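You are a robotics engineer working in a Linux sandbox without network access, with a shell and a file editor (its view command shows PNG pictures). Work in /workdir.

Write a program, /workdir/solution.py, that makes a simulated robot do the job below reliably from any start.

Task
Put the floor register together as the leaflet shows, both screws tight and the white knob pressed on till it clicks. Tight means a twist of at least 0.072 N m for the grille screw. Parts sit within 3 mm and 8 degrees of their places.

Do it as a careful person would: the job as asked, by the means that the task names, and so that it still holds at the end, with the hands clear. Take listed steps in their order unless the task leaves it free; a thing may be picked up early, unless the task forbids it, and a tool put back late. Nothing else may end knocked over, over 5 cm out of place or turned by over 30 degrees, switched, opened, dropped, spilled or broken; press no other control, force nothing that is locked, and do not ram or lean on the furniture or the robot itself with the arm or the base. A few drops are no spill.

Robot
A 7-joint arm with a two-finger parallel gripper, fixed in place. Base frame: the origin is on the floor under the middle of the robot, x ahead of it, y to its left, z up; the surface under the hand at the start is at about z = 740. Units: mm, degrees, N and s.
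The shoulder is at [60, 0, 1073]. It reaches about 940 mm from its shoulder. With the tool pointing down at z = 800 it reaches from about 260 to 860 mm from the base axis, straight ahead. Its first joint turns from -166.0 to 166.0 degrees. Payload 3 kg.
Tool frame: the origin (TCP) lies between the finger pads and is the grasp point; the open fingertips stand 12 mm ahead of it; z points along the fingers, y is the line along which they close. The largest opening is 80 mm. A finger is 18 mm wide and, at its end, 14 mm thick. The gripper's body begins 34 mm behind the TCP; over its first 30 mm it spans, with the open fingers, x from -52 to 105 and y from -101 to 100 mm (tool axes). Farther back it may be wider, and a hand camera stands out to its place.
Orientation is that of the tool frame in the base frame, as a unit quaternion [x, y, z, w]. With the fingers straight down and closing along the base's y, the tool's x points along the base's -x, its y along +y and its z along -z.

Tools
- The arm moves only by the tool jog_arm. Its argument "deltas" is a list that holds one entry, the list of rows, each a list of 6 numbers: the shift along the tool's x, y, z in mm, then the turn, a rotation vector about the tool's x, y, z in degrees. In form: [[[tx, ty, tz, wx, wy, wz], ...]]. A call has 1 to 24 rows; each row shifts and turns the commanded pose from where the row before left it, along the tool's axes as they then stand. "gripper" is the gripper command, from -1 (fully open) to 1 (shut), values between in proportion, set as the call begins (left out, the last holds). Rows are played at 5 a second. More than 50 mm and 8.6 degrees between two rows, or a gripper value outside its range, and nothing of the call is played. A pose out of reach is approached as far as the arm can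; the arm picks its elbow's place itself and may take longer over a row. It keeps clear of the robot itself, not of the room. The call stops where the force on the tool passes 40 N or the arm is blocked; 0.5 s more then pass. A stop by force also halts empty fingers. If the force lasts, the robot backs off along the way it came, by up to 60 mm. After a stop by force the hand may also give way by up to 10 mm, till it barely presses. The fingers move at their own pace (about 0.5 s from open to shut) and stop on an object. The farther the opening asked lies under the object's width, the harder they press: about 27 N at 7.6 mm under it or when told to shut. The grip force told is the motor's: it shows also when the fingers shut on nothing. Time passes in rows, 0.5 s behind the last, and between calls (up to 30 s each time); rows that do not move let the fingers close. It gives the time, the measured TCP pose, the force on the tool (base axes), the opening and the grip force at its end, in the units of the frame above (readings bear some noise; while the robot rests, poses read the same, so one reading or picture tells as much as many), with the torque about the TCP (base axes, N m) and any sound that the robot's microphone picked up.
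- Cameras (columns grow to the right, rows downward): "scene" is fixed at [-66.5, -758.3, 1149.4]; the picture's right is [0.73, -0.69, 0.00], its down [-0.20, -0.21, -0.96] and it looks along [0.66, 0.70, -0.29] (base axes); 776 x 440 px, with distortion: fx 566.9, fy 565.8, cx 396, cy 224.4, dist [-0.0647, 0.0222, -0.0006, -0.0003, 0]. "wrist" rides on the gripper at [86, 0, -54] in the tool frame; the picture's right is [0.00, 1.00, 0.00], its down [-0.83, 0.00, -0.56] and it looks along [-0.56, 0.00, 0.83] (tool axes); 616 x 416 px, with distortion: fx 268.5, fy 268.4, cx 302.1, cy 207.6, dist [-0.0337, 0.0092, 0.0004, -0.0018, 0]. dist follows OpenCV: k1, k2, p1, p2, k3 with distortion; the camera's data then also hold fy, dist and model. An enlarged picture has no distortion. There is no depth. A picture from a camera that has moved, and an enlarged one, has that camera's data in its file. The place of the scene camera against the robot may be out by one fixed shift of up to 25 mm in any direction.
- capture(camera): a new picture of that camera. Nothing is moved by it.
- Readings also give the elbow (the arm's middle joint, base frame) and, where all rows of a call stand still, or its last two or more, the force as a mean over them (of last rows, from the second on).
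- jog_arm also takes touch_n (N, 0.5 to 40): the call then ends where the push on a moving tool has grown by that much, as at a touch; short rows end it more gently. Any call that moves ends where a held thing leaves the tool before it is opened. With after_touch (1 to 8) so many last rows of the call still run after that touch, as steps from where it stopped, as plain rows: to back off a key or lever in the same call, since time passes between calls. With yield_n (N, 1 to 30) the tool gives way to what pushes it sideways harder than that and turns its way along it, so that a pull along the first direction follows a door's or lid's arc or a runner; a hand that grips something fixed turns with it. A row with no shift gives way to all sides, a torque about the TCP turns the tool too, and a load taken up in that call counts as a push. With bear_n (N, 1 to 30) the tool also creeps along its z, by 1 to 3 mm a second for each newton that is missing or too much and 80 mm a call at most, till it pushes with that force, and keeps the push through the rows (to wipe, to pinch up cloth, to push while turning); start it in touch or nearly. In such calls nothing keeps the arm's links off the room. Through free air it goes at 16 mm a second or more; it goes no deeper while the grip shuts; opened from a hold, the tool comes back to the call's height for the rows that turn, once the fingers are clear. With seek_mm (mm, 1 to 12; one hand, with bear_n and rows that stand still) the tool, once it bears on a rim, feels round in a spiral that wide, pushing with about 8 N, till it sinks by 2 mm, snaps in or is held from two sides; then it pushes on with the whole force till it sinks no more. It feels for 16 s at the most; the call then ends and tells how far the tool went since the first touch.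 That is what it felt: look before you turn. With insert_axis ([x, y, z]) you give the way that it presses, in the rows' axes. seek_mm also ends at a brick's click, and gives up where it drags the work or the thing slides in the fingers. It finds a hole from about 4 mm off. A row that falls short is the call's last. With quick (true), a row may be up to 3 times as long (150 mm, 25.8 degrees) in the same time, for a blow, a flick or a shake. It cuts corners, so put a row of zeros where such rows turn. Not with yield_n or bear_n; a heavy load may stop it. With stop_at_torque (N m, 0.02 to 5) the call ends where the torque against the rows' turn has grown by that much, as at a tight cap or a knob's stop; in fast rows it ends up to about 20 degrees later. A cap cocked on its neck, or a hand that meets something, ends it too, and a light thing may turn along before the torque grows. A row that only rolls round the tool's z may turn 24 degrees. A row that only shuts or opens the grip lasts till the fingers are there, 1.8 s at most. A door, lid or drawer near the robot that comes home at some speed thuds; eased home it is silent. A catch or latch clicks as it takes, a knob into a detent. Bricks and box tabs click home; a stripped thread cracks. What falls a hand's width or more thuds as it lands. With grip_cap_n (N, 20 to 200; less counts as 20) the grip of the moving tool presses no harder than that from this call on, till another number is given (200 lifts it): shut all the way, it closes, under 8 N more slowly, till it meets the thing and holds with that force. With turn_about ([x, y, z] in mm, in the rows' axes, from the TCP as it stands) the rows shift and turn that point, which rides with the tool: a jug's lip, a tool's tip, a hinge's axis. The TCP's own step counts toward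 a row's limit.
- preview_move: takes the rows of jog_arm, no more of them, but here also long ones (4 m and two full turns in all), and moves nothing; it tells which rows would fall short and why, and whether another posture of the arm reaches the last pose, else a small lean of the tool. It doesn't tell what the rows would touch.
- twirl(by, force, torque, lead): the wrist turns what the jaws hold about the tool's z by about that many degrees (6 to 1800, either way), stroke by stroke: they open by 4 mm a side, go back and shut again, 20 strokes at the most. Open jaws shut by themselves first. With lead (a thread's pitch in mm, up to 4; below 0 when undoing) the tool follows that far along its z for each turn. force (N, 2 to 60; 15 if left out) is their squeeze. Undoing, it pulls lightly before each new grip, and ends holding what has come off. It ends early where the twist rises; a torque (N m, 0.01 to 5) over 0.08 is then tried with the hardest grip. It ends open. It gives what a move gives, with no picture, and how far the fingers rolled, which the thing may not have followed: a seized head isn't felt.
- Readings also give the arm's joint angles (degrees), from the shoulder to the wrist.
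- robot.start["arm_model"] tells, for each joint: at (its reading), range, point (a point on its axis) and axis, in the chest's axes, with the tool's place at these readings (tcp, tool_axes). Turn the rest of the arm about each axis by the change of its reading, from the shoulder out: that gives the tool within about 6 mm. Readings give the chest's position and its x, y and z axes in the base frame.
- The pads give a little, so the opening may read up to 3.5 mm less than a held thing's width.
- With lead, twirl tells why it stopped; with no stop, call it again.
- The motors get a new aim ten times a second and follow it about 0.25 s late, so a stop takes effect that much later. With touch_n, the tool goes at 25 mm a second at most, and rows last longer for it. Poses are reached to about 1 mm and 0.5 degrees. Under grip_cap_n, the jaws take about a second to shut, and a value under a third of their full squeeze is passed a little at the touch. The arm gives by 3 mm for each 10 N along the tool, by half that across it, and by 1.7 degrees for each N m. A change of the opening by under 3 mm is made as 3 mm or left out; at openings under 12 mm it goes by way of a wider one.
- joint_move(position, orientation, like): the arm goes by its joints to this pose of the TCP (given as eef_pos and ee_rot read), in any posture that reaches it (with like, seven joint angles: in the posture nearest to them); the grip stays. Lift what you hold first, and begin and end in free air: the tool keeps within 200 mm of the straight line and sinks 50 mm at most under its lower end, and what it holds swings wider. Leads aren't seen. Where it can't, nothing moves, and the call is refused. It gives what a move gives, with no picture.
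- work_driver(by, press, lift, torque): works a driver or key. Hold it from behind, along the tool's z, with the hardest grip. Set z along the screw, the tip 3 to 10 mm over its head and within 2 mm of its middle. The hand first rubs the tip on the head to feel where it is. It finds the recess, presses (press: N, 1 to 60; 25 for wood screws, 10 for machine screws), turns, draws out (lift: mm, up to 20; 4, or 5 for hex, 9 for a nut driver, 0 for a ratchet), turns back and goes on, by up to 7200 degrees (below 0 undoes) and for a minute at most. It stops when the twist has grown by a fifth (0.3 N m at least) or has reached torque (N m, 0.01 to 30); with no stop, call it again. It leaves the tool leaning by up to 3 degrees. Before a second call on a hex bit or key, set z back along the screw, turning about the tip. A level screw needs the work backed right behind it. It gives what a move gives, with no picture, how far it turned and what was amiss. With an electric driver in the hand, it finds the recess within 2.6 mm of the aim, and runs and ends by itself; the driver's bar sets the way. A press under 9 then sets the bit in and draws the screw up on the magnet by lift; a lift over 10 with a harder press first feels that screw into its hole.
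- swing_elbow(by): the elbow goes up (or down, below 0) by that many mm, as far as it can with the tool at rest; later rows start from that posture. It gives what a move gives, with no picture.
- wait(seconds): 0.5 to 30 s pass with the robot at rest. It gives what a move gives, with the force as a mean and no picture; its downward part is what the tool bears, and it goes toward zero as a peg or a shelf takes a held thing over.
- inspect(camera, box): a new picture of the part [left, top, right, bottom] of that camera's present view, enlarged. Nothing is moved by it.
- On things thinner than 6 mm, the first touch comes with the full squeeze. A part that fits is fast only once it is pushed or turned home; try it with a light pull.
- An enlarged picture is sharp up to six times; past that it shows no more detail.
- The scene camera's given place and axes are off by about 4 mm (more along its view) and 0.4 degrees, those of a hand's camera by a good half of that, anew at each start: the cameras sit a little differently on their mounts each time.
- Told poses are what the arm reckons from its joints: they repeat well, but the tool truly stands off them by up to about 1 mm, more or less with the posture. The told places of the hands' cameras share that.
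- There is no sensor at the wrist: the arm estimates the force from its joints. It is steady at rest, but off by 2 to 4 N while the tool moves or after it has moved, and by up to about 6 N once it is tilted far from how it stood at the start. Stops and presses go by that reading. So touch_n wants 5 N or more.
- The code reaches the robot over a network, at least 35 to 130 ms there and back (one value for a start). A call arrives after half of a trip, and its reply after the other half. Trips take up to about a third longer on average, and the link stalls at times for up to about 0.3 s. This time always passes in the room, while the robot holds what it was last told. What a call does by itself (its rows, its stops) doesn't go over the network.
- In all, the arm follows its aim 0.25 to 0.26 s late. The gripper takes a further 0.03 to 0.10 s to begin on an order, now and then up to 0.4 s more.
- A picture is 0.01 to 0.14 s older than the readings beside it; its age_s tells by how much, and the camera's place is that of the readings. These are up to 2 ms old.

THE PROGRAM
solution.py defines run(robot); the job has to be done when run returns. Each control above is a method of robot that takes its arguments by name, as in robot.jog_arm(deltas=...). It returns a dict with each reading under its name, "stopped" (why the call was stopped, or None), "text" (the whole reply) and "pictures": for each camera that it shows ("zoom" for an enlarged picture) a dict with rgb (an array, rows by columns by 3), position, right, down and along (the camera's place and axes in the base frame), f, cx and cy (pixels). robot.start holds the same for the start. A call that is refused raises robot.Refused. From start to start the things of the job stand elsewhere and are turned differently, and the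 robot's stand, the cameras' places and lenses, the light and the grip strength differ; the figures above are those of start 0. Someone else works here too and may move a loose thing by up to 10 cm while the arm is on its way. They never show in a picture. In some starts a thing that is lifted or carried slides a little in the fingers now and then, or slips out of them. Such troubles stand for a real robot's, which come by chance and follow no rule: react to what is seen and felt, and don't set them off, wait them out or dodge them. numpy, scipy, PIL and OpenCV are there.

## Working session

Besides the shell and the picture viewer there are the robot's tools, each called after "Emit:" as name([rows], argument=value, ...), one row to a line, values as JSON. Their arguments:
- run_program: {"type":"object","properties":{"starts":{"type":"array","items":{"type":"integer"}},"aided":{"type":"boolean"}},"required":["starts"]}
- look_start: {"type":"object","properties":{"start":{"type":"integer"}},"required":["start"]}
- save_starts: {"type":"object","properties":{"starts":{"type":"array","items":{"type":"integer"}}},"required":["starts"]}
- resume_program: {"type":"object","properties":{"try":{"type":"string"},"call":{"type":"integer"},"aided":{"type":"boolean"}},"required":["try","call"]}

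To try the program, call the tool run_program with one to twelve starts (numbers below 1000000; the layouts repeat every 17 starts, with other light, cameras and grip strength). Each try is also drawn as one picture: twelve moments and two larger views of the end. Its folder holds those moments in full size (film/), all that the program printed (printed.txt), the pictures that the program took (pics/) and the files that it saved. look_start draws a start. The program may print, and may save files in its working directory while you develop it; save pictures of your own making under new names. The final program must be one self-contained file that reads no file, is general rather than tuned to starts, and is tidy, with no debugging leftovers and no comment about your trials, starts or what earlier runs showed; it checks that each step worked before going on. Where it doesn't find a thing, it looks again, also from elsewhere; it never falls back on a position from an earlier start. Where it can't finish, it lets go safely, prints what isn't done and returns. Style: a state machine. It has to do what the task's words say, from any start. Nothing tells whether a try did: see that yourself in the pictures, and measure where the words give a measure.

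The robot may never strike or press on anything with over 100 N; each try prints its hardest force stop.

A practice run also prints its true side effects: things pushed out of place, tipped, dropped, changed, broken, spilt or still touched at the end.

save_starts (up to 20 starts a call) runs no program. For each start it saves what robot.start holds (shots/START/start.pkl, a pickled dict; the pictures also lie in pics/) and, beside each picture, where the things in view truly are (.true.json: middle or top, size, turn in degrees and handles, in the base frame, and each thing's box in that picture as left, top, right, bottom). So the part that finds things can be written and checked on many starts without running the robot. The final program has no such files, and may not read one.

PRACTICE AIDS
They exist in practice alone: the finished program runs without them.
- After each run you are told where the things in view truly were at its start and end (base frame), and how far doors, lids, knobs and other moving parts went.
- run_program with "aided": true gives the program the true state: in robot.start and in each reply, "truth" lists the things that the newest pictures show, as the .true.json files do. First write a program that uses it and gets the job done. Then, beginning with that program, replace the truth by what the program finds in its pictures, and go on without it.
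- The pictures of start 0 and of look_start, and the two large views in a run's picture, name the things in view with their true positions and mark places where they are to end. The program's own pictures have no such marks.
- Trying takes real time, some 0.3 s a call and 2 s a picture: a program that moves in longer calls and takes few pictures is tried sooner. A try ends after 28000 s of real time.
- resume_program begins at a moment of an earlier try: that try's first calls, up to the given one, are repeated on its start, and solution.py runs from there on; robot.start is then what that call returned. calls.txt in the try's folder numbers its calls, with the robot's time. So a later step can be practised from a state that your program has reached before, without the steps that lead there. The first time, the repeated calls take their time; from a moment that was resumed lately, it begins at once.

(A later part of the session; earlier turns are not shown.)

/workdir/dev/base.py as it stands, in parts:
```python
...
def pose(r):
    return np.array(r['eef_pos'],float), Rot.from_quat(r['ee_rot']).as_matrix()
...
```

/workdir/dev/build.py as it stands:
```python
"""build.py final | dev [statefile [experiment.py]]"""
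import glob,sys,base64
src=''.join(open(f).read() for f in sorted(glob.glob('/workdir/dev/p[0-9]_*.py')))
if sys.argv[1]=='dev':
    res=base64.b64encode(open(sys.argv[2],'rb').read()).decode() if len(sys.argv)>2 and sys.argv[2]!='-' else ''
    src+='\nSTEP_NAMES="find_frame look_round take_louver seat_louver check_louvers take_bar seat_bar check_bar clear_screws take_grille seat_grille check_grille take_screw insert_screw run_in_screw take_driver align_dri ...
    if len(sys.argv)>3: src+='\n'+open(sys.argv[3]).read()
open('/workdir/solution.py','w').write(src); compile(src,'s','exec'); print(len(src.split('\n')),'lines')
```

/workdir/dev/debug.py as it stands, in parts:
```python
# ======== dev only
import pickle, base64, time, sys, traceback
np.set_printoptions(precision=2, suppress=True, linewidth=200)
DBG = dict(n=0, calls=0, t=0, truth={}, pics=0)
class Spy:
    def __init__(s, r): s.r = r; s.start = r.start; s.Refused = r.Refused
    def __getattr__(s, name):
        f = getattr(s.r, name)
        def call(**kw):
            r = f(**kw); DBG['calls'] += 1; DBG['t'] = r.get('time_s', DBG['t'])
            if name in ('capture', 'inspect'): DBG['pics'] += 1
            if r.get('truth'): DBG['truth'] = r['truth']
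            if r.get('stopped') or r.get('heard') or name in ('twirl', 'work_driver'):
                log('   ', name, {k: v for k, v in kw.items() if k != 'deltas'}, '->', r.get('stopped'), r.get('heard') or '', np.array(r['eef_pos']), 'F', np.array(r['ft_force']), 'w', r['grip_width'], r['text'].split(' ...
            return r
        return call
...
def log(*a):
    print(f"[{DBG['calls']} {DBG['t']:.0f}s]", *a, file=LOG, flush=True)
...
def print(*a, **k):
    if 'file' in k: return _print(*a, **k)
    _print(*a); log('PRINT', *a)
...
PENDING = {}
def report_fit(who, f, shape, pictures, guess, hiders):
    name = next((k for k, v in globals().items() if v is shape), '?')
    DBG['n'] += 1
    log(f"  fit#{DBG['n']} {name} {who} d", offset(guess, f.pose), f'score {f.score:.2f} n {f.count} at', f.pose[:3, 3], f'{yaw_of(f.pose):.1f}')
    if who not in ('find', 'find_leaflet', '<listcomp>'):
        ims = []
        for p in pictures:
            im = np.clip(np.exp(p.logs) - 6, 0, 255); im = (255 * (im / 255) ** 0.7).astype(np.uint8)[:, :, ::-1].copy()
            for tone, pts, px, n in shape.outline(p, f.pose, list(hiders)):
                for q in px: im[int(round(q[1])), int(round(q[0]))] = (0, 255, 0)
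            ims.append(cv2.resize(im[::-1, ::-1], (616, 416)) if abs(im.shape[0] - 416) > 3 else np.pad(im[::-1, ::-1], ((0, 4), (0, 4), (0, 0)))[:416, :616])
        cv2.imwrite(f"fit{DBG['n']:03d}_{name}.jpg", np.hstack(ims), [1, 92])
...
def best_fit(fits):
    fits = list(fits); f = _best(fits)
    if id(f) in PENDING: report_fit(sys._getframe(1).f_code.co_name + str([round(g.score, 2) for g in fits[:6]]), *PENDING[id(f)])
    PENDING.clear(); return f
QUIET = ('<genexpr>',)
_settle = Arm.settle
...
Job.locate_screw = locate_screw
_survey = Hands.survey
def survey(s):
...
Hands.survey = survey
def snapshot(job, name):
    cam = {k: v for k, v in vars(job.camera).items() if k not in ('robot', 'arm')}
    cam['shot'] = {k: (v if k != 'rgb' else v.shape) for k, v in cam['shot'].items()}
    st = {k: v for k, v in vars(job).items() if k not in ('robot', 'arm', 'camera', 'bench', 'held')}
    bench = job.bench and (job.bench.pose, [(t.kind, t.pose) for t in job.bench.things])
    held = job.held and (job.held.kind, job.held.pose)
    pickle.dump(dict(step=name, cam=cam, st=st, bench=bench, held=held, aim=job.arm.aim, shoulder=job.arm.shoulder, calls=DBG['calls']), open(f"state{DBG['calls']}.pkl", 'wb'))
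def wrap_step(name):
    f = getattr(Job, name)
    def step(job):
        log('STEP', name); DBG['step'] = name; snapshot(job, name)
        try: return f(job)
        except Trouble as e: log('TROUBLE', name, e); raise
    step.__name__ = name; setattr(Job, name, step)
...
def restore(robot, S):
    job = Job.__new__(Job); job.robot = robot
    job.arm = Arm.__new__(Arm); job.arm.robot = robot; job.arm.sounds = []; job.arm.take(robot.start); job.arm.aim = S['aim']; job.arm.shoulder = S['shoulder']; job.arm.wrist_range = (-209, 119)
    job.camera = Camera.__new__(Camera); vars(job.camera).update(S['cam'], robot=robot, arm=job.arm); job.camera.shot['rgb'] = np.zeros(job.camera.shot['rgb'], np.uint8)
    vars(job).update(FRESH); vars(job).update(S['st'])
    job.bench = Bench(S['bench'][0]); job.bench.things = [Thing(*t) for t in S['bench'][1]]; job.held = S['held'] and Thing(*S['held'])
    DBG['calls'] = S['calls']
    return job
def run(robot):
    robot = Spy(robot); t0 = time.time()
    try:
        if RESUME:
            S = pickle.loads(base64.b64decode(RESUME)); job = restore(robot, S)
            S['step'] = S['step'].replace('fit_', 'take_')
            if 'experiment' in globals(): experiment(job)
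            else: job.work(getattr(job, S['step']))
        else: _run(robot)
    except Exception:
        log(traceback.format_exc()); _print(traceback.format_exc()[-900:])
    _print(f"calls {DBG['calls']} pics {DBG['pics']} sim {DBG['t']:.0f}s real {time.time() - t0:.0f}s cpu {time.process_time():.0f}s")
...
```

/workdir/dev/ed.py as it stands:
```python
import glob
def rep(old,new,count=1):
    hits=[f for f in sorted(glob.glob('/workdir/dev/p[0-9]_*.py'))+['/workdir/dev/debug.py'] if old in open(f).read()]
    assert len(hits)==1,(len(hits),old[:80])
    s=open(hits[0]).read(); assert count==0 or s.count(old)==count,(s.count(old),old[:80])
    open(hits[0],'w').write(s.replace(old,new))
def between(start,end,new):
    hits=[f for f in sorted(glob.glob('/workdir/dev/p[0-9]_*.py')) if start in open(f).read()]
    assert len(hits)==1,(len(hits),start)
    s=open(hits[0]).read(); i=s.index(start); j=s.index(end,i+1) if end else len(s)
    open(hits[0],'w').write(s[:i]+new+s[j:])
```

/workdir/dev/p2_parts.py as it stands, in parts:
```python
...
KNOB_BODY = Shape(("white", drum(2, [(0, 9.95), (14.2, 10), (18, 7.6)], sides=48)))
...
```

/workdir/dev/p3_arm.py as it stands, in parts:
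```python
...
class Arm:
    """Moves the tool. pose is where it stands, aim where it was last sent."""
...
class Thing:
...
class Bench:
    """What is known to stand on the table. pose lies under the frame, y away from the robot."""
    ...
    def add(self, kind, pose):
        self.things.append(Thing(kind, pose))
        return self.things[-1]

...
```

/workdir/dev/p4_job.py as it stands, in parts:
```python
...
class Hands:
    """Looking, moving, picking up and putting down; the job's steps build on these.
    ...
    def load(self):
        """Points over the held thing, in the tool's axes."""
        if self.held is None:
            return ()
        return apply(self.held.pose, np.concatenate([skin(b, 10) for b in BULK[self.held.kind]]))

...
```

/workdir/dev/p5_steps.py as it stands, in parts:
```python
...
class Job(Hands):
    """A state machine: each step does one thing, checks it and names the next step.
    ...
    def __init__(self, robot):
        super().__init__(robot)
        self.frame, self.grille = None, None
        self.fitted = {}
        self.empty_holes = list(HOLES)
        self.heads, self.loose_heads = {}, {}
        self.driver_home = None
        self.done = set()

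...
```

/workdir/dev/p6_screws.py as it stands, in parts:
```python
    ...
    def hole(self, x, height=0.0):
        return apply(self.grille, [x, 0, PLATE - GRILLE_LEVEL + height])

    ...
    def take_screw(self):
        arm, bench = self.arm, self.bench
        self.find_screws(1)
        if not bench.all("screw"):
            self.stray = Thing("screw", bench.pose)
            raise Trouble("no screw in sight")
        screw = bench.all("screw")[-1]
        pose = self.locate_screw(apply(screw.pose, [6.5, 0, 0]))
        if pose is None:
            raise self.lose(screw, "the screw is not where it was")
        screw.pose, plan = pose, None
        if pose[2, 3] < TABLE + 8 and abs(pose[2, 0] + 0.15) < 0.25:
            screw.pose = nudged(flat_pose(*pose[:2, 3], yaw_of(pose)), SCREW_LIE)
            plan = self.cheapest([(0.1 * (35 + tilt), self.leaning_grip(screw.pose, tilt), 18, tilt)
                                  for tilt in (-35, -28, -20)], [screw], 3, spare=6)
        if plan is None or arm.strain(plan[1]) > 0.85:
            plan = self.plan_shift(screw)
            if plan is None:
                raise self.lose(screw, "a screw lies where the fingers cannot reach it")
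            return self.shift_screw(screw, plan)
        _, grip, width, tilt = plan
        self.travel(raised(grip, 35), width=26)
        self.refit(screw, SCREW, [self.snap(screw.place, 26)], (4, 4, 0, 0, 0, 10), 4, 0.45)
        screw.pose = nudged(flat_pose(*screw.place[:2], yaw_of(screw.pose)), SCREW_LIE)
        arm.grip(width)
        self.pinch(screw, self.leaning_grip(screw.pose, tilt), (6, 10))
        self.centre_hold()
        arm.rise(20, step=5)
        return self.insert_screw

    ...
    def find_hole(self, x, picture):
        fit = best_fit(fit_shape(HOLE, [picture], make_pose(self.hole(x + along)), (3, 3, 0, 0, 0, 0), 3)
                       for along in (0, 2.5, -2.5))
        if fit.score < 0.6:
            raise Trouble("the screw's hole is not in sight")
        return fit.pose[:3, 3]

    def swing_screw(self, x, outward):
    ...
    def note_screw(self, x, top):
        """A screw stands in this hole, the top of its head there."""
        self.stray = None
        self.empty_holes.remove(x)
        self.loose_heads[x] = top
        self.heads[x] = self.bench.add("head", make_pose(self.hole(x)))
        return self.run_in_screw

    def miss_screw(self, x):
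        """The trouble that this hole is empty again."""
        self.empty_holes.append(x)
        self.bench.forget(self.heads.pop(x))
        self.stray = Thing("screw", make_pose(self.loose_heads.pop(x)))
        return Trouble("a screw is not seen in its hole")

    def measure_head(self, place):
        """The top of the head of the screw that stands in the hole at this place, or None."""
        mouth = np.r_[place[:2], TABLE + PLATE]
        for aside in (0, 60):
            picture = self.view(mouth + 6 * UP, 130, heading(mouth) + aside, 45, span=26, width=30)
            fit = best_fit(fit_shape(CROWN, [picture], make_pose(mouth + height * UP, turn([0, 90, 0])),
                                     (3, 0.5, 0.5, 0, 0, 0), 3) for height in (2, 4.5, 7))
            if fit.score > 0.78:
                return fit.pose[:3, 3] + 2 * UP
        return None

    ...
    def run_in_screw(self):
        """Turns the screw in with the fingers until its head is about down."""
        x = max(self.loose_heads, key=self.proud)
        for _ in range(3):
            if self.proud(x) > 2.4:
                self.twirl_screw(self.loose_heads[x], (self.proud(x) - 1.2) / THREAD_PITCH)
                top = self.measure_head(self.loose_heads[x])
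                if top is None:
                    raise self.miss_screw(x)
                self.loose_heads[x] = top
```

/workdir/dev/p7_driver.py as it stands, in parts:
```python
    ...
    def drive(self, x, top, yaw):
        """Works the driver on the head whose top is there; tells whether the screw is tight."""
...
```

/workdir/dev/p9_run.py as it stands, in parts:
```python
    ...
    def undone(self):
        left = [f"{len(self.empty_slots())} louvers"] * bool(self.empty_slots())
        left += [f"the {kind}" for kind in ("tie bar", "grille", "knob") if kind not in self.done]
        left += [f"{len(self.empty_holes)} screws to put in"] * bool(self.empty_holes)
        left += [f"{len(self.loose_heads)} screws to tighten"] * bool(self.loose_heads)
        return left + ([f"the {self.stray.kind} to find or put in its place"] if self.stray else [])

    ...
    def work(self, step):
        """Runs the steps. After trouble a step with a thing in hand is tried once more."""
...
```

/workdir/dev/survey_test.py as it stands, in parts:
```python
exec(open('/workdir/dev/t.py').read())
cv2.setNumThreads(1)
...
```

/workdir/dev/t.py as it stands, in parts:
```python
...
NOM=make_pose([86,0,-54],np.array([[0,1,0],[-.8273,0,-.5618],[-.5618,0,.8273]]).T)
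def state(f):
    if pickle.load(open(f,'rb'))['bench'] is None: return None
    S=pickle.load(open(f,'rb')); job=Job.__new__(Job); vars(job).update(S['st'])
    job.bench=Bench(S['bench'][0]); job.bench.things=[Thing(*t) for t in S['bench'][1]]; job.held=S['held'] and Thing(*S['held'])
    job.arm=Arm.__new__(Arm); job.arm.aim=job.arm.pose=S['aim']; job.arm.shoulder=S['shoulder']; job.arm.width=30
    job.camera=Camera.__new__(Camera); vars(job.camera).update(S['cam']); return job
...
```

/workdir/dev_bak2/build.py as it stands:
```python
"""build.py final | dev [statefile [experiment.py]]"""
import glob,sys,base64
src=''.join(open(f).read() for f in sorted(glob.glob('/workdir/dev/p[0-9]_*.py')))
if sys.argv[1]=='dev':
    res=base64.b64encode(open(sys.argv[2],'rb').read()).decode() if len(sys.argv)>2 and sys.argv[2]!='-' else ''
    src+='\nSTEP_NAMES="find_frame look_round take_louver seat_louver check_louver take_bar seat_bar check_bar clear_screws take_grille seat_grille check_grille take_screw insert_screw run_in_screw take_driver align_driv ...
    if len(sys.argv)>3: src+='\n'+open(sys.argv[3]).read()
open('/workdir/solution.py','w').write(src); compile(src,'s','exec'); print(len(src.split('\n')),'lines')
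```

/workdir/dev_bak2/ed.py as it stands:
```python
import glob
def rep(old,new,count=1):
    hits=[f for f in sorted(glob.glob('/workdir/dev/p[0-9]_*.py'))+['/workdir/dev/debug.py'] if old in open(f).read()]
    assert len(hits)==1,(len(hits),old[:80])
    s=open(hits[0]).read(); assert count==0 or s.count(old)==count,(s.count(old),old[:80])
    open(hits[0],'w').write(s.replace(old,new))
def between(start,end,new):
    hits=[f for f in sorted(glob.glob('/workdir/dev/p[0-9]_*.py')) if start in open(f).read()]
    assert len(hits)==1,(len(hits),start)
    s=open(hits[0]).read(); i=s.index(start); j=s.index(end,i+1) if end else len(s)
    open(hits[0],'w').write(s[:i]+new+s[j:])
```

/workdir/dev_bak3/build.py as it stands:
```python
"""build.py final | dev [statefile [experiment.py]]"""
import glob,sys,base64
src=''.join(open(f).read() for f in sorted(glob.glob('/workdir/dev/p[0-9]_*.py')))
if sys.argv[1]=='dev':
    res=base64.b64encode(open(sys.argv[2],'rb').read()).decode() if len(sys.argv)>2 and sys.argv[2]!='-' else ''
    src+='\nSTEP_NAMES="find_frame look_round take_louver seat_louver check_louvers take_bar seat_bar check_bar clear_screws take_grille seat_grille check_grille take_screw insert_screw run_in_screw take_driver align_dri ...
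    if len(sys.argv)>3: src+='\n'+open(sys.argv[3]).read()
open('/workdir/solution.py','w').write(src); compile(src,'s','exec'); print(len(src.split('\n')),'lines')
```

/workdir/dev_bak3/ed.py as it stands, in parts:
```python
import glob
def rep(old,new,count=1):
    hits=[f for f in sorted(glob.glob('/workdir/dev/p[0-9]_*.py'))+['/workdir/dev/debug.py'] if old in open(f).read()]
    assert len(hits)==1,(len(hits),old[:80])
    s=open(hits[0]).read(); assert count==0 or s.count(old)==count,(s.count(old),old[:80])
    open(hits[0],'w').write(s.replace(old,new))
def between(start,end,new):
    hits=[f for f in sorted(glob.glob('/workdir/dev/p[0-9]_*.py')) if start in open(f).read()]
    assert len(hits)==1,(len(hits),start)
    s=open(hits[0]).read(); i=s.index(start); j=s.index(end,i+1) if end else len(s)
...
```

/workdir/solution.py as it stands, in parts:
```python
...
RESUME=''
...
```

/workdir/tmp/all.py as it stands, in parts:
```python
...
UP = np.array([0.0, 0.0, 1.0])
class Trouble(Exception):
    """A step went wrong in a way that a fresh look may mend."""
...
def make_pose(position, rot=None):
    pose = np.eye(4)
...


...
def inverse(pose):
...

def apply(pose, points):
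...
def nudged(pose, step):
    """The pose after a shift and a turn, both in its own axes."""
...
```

```bash
cd /workdir; python3 - <<'E'
s=open('dev/debug.py').read()
a=s.index('def snapshot'); b=s.index('def wrap_step')
s=s[:a]+'''class Keep(pickle.Pickler):
    def persistent_id(s, o): return (id(o), o.kind, o.pose.tolist()) if isinstance(o, Thing) else None
class Unkeep(pickle.Unpickler):
    def persistent_load(s, p): return vars(s).setdefault('things', {}).setdefault(p[0], Thing(p[1], np.array(p[2])))
def snapshot(job, name):
    cam = {k: v for k, v in vars(job.camera).items() if k not in ('robot', 'arm')}
    cam['shot'] = {k: (v if k != 'rgb' else v.shape) for k, v in cam['shot'].items()}
    st = {k: v for k, v in vars(job).items() if k not in ('robot', 'arm', 'camera', 'bench')}
    bench = job.bench and (job.bench.pose, job.bench.things)
    with open(f"state{DBG['calls']}.pkl", 'wb') as f:
        Keep(f).dump(dict(step=name, cam=cam, st=st, bench=bench, aim=job.arm.aim, shoulder=job.arm.shoulder, calls=DBG['calls'], new=1))
'''+s[b:]
s=s.replace("log('STEP', name); DBG['step'] = name;","log('STEP', name); DBG['step'] = name; DBG['job'] = job;")
s=s.replace("job.bench.things = [Thing(*t) for t in S['bench'][1]]; job.held = S['held'] and Thing(*S['held'])","job.bench.things = S['bench'][1]")
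s=s.replace("S = pickle.loads(base64.b64decode(RESUME))","S = Unkeep(io.BytesIO(base64.b64decode(RESUME))).load()")
s=s.replace("            S['step'] = S['step'].replace('fit_', 'take_')\n","")
s=s.replace("else: job.work(getattr(job, S['step']))","else: job.work(getattr(job, S['step'])); print('undone', job.undone())")
s=s.replace("import pickle, base64,","import io, os, pickle, base64,")
s=s.replace("""        def call(**kw):
            r = f(**kw); DBG['calls'] += 1;""","""        def call(**kw):
            r = (inject(f, kw) if name == 'jog_arm' else None) or f(**kw); DBG['calls'] += 1;""")
s=s.replace("class Spy:","""INJECT = {}
INJ = dict(held=None, left=None, rng=np.random.default_rng(int(time.time() * 1000) % 1000003))
def inject(f, kw):
    job = DBG.get('job'); held = job and job.held
    if not held or not INJECT: return None
    if held is not INJ['held']:
        p, most, far = INJECT.get(held.kind, (0, 0, 0))
        INJ.update(held=held, left=INJ['rng'].uniform(15, far) if most > 0 and INJ['rng'].random() < p else None)
    if INJ['left'] is None or 'touch_n' in kw or 'gripper' in kw: return None
    rows = kw['deltas'][0]; run = np.cumsum(np.linalg.norm(np.array(rows)[:, :3], axis=1))
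    if run[-1] < INJ['left']: INJ['left'] -= run[-1]; return None
    f(deltas=[rows[:int(np.argmax(run >= INJ['left'])) + 1]]); INJ['left'] = None
    p, most, far = INJECT[held.kind]; INJECT[held.kind] = (p, most - 1, far)
    f(deltas=[[[0] * 6] * 3], gripper=1 - (job.arm.width + 14) / 40); r = f(deltas=[[[0] * 6] * 3], gripper=1.0); DBG['calls'] += 2
    return dict(r, stopped='the held thing left the tool (injected)')
class Spy:""")
s=s.replace("_survey = Hands.survey","""_search = Hands.search
def search(s, kind, place):
    r = _search(s, kind, place); B = inverse(s.bench.pose)
    log('SEARCH', kind, apply(B, place), '->', None if r is None else (apply(B, r[:3, 3]), 'x', (B @ r)[:3, 0], 'z', (B @ r)[:3, 2]),
        [(apply(B, t.get('centre', t.get('top'))), t.get('yaw')) for t in DBG['truth'] if kind in t['name'] and np.linalg.norm((np.array(t.get('centre', t.get('top'))) - (place if r is None else r[:3, 3]))[:2]) < 120]); return r
Hands.search = search
_survey = Hands.survey""")
s=s.replace("if who not in ('find', 'find_leaflet', '<listcomp>'):","if who not in ('find', 'find_leaflet', '<listcomp>'):")
s=s.replace("QUIET = ('<genexpr>',)","QUIET = ('<genexpr>', 'fit_long', 'locate_knob')")
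s=s.replace("""    if id(f) in PENDING: report_fit(sys._getframe(1).f_code.co_name + str([round(g.score, 2) for g in fits[:6]]), *PENDING[id(f)])
""","""    who = sys._getframe(1).f_code.co_name; hit = [v for v in PENDING.values() if v[0].pose is f.pose]
    if who == 'locate_knob' and PENDING: hit = [(f._replace(pose=nudged(f.pose, [0, 0, -9, 0, 0, 0])), KNOB_BODY, [v[2][0] for v in list(PENDING.values())[:3]], f.pose, ())]
    if hit: report_fit(who + str([round(float(g), 2) for g in sorted([g.score for g in fits], reverse=True)[:5]]), *hit[0])
""")
open('dev/debug.py','w').write(s)
t=open('dev/t.py').read()
a=t.index('def state(f):'); b=t.index('    job.arm=Arm.__new__')
t=t[:a]+'''class Unkeep(pickle.Unpickler):
    def persistent_load(s, p): return vars(s).setdefault('things', {}).setdefault(p[0], Thing(p[1], np.array(p[2])))
def state(f):
    S=Unkeep(open(f,'rb')).load()
    if S['bench'] is None: return None
    job=Job.__new__(Job); vars(job).update(fitted={},heads={},stray=None,chance=np.random.default_rng(0)); vars(job).update(S['st']); job.bench=Bench(S['bench'][0])
    if S.get('new'): job.bench.things=S['bench'][1]
    else:
        vars(job).pop('empty_slots',None); job.bench.things=[Thing(*t) for t in S['bench'][1]]; job.held=S['held'] and Thing(*S['held'])
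'''+t[b:]
open('dev/t.py','w').write(t)
E
cat > dev/lint.py <<'E'
import ast,builtins,glob,re,collections
src=''.join(open(f).read() for f in sorted(glob.glob('/workdir/dev/p[0-9]_*.py'))); tree=ast.parse(src)
import symtable
top=symtable.symtable(src,'s','exec'); defined={s.get_name() for s in top.get_symbols() if s.is_assigned() or s.is_imported() or s.is_namespace()}
def walk(t):
    for s in t.get_symbols():
        if s.is_global() and s.is_referenced() and s.get_name() not in defined and not hasattr(builtins,s.get_name()): print('undefined',s.get_name(),'in',t.get_name())
        if t.get_type()=='function' and s.is_local() and not s.is_referenced() and not s.get_name().startswith(('_','.')) and s.get_name()!='self' and not any(s.get_name() in [q.get_name() for q in c.get_symbols()] for c in t.get_children()): print('unused local',s.get_name(),'in',t.get_name())
    for c in t.get_children(): walk(c)
walk(top)
words=collections.Counter(re.findall(r'\w+',src))
names=defined|{n.name for n in ast.walk(tree) if isinstance(n,ast.FunctionDef)}
print('used once:',[n for n in names if words[n]==1])
stored={n.attr for n in ast.walk(tree) if isinstance(n,ast.Attribute) and isinstance(n.ctx,ast.Store)}|{n.name for n in ast.walk(tree) if isinstance(n,ast.FunctionDef)}|{n.target.id for n in ast.walk(tree) if isinstance(n,ast.AnnAssign)}
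print('unknown attrs:',{n.attr for n in ast.walk(tree) if isinstance(n,ast.Attribute) and (getattr(n.value,'id',0) in('self','arm','bench','camera','job') or getattr(n.value,'attr',0) in('arm','bench','camera')) and n.attr not in stored})
print('long lines',sum(len(l)>110 for l in src.split('\n')),'of',src.count('\n'))
E
python3 dev/lint.py; python3 dev/build.py dev; time python3 dev/survey_test.py louver,knob 2>&1 | cut -c1-150
```

```text
unused local angles in drum
unused local areas in speck
unused local pose in placed
unused local at in genexpr
unused local points in fit_shape
unused local hiders in __init__
unused local yaw in stencil
unused local band in search
unused local tones in search
unused local width in fingertips
unused local roll in unwind
unused local pose in boxes
unused local margin in solids
unused local points in gaps
unused local kind in all
unused local things in forget
unused local but in hiders
unused local margin in hiders
unused local at in travel
unused local distance in face
unused local elevation in face
unused local margin in close_up
unused local margin in lookalikes
unused local place in three_views
unused local span in three_views
unused local half in spines
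unused local wood in measure_frame
unused local y in find_screws
undefined log in insert_screw
undefined log in measure_bit
undefined log in drive
undefined log in set_knob_on
used once: []
unknown attrs: {'TONES'}
long lines 5 of 2326
2475 lines
119 0 | louver 7/7(7) ok 0.81 rest 0.54  | knob 1/1(1) ok 0.82 rest 0.00 
119 1 | louver 7/7(7) ok 0.80 rest 0.54  | knob 1/1(1) ok 0.59 rest 0.00 
120 0 | louver 7/7(7) ok 0.77 rest 0.51  | knob 1/1(1) ok 1.00 rest 0.00 
120 1 | louver 7/7(7) ok 0.71 rest 0.53  | knob 1/1(1) ok 0.91 rest 0.00 
121 0 | louver 7/7(7) ok 0.73 rest 0.57  | knob 1/1(1) ok 0.82 rest 0.80 
121 1 | louver 7/7(7) ok 0.75 rest 0.55  | knob 1/1(1) ok 0.82 rest 0.67 
122 0 | louver 6/7(7) ok 0.52 rest 0.48  | knob 1/1(1) ok 0.59 rest 0.21 
122 1 | louver 7/7(7) ok 0.55 rest 0.52  | knob 1/1(1) ok 0.54 rest 0.00 
123 0 | louver 7/7(7) ok 0.64 rest 0.56  | knob 1/1(1) ok 0.77 rest 0.00 
123 1 | louver 7/7(7) ok 0.72 rest 0.57  | knob 1/1(1) ok 0.79 rest 0.00 
125 0 | louver 7/7(7) ok 0.56 rest 0.46  | knob 1/1(1) ok 0.88 rest 0.00 
125 1 | louver 7/7(7) ok 0.64 rest 0.49  | knob 1/1(1) ok 0.83 rest 0.00 
126 0 | louver 7/7(7) ok 0.82 rest 0.64  | knob 1/1(1) ok 0.70 rest 0.00 
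126 1 | louver 7/7(7) ok 0.69 rest 0.56  | knob 1/1(1) ok 0.62 rest 0.00 
127 0 | louver 7/7(7) ok 0.73 rest 0.50  | knob 1/1(1) ok 0.65 rest 0.00 
127 1 | louver 7/7(7) ok 0.70 rest 0.56  | knob 1/1(1) ok 0.70 rest 0.00 
128 0 | louver 7/7(7) ok 0.80 rest 0.56  | knob 1/1(1) ok 0.64 rest 0.00 
128 1 | louver 7/7(7) ok 0.82 rest 0.55  | knob 1/1(1) ok 0.52 rest 0.00 
129 0 | louver 7/7(7) ok 0.55 rest 0.50  | knob 0/1(1) ok 0.00 rest 0.00 
129 1 | louver 7/7(7) ok 0.58 rest 0.50  | knob 1/1(1) ok 0.86 rest 0.55 
130 0 | louver 7/7(7) ok 0.67 rest 0.49  | knob 1/1(1) ok 0.73 rest 0.00 
130 1 | louver 7/7(7) ok 0.76 rest 0.50  | knob 1/1(1) ok 0.79 rest 0.45 
131 0 | louver 7/7(7) ok 0.78 rest 0.54  | knob 1/1(1) ok 0.81 rest 0.00 
131 1 | louver 7/7(7) ok 0.88 rest 0.54  | knob 1/1(1) ok 0.65 rest 0.00 
132 0 | louver 7/7(7) ok 0.64 rest 0.50  | knob 1/1(1) ok 0.80 rest 0.00 
132 1 | louver 7/7(7) ok 0.73 rest 0.56  | knob 1/1(1) ok 0.69 rest 0.00 
133 0 | louver 7/7(7) ok 0.79 rest 0.56  | knob 1/1(1) ok 0.68 rest 0.00 
133 1 | louver 7/7(7) ok 0.81 rest 0.61  | knob 1/1(1) ok 0.62 rest 0.00 
134 0 | louver 7/7(7) ok 0.78 rest 0.55  | knob 1/1(1) ok 0.70 rest 0.00 
134 1 | louver 7/7(7) ok 0.81 rest 0.53  | knob 1/1(1) ok 0.89 rest 0.00 
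135 0 | louver 7/7(7) ok 0.72 rest 0.53  | knob 1/1(1) ok 1.00 rest 0.13 
141 0 | louver 7/7(7) ok 0.67 rest 0.57  | knob 1/1(1) ok 0.73 rest 0.17 
141 1 | louver 7/7(7) ok 0.62 rest 0.53  | knob 1/1(1) ok 0.63 rest 0.00 
real	0m38.747s
user	1m13.776s
sys	0m0.876s
```

```bash
cd /workdir; python3 - <<'E'
import sys; sys.path.insert(0,'/workdir/dev')
from ed import *
rep('self.heads, self.loose_heads = {}, {}','self.loose_heads = {}')
between('        self.heads[x] = self.bench.add','    def measure_head','''        return self.run_in_screw

''')
rep('''                top = self.measure_head(self.loose_heads[x])
                if top is None:
                    raise self.miss_screw(x)
                self.loose_heads[x] = top
''','''                top = self.measure_head(self.loose_heads[x])
                if top is None:
                    self.empty_holes.append(x)
                    self.stray = Thing("screw", make_pose(self.loose_heads.pop(x)))
                    raise Trouble("the screw is not seen in its hole")
                self.loose_heads[x] = top
        self.bench.add("head", make_pose(self.hole(x)))
''')
rep('''        if fit.score < 0.6:
            print(f"tighten_screw: {self.miss_screw(x)}")
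        elif self.drive(x, fit.pose[:3, 3] + 2 * UP, yaw):
''','''        if self.drive(x, fit.pose[:3, 3] + 2 * UP if fit.score > 0.6 else top, yaw):
''')
rep('''self.stray = Thing("screw", bench.pose)''','''self.stray = Thing("screw", make_pose(self.hole(self.empty_holes[-1])))''')
E
python3 dev/lint.py | grep -v "unused local"; python3 dev/build.py dev
```

```text
undefined log in insert_screw
undefined log in measure_bit
undefined log in drive
undefined log in set_knob_on
used once: []
unknown attrs: {'TONES'}
long lines 5 of 2319
2468 lines
```

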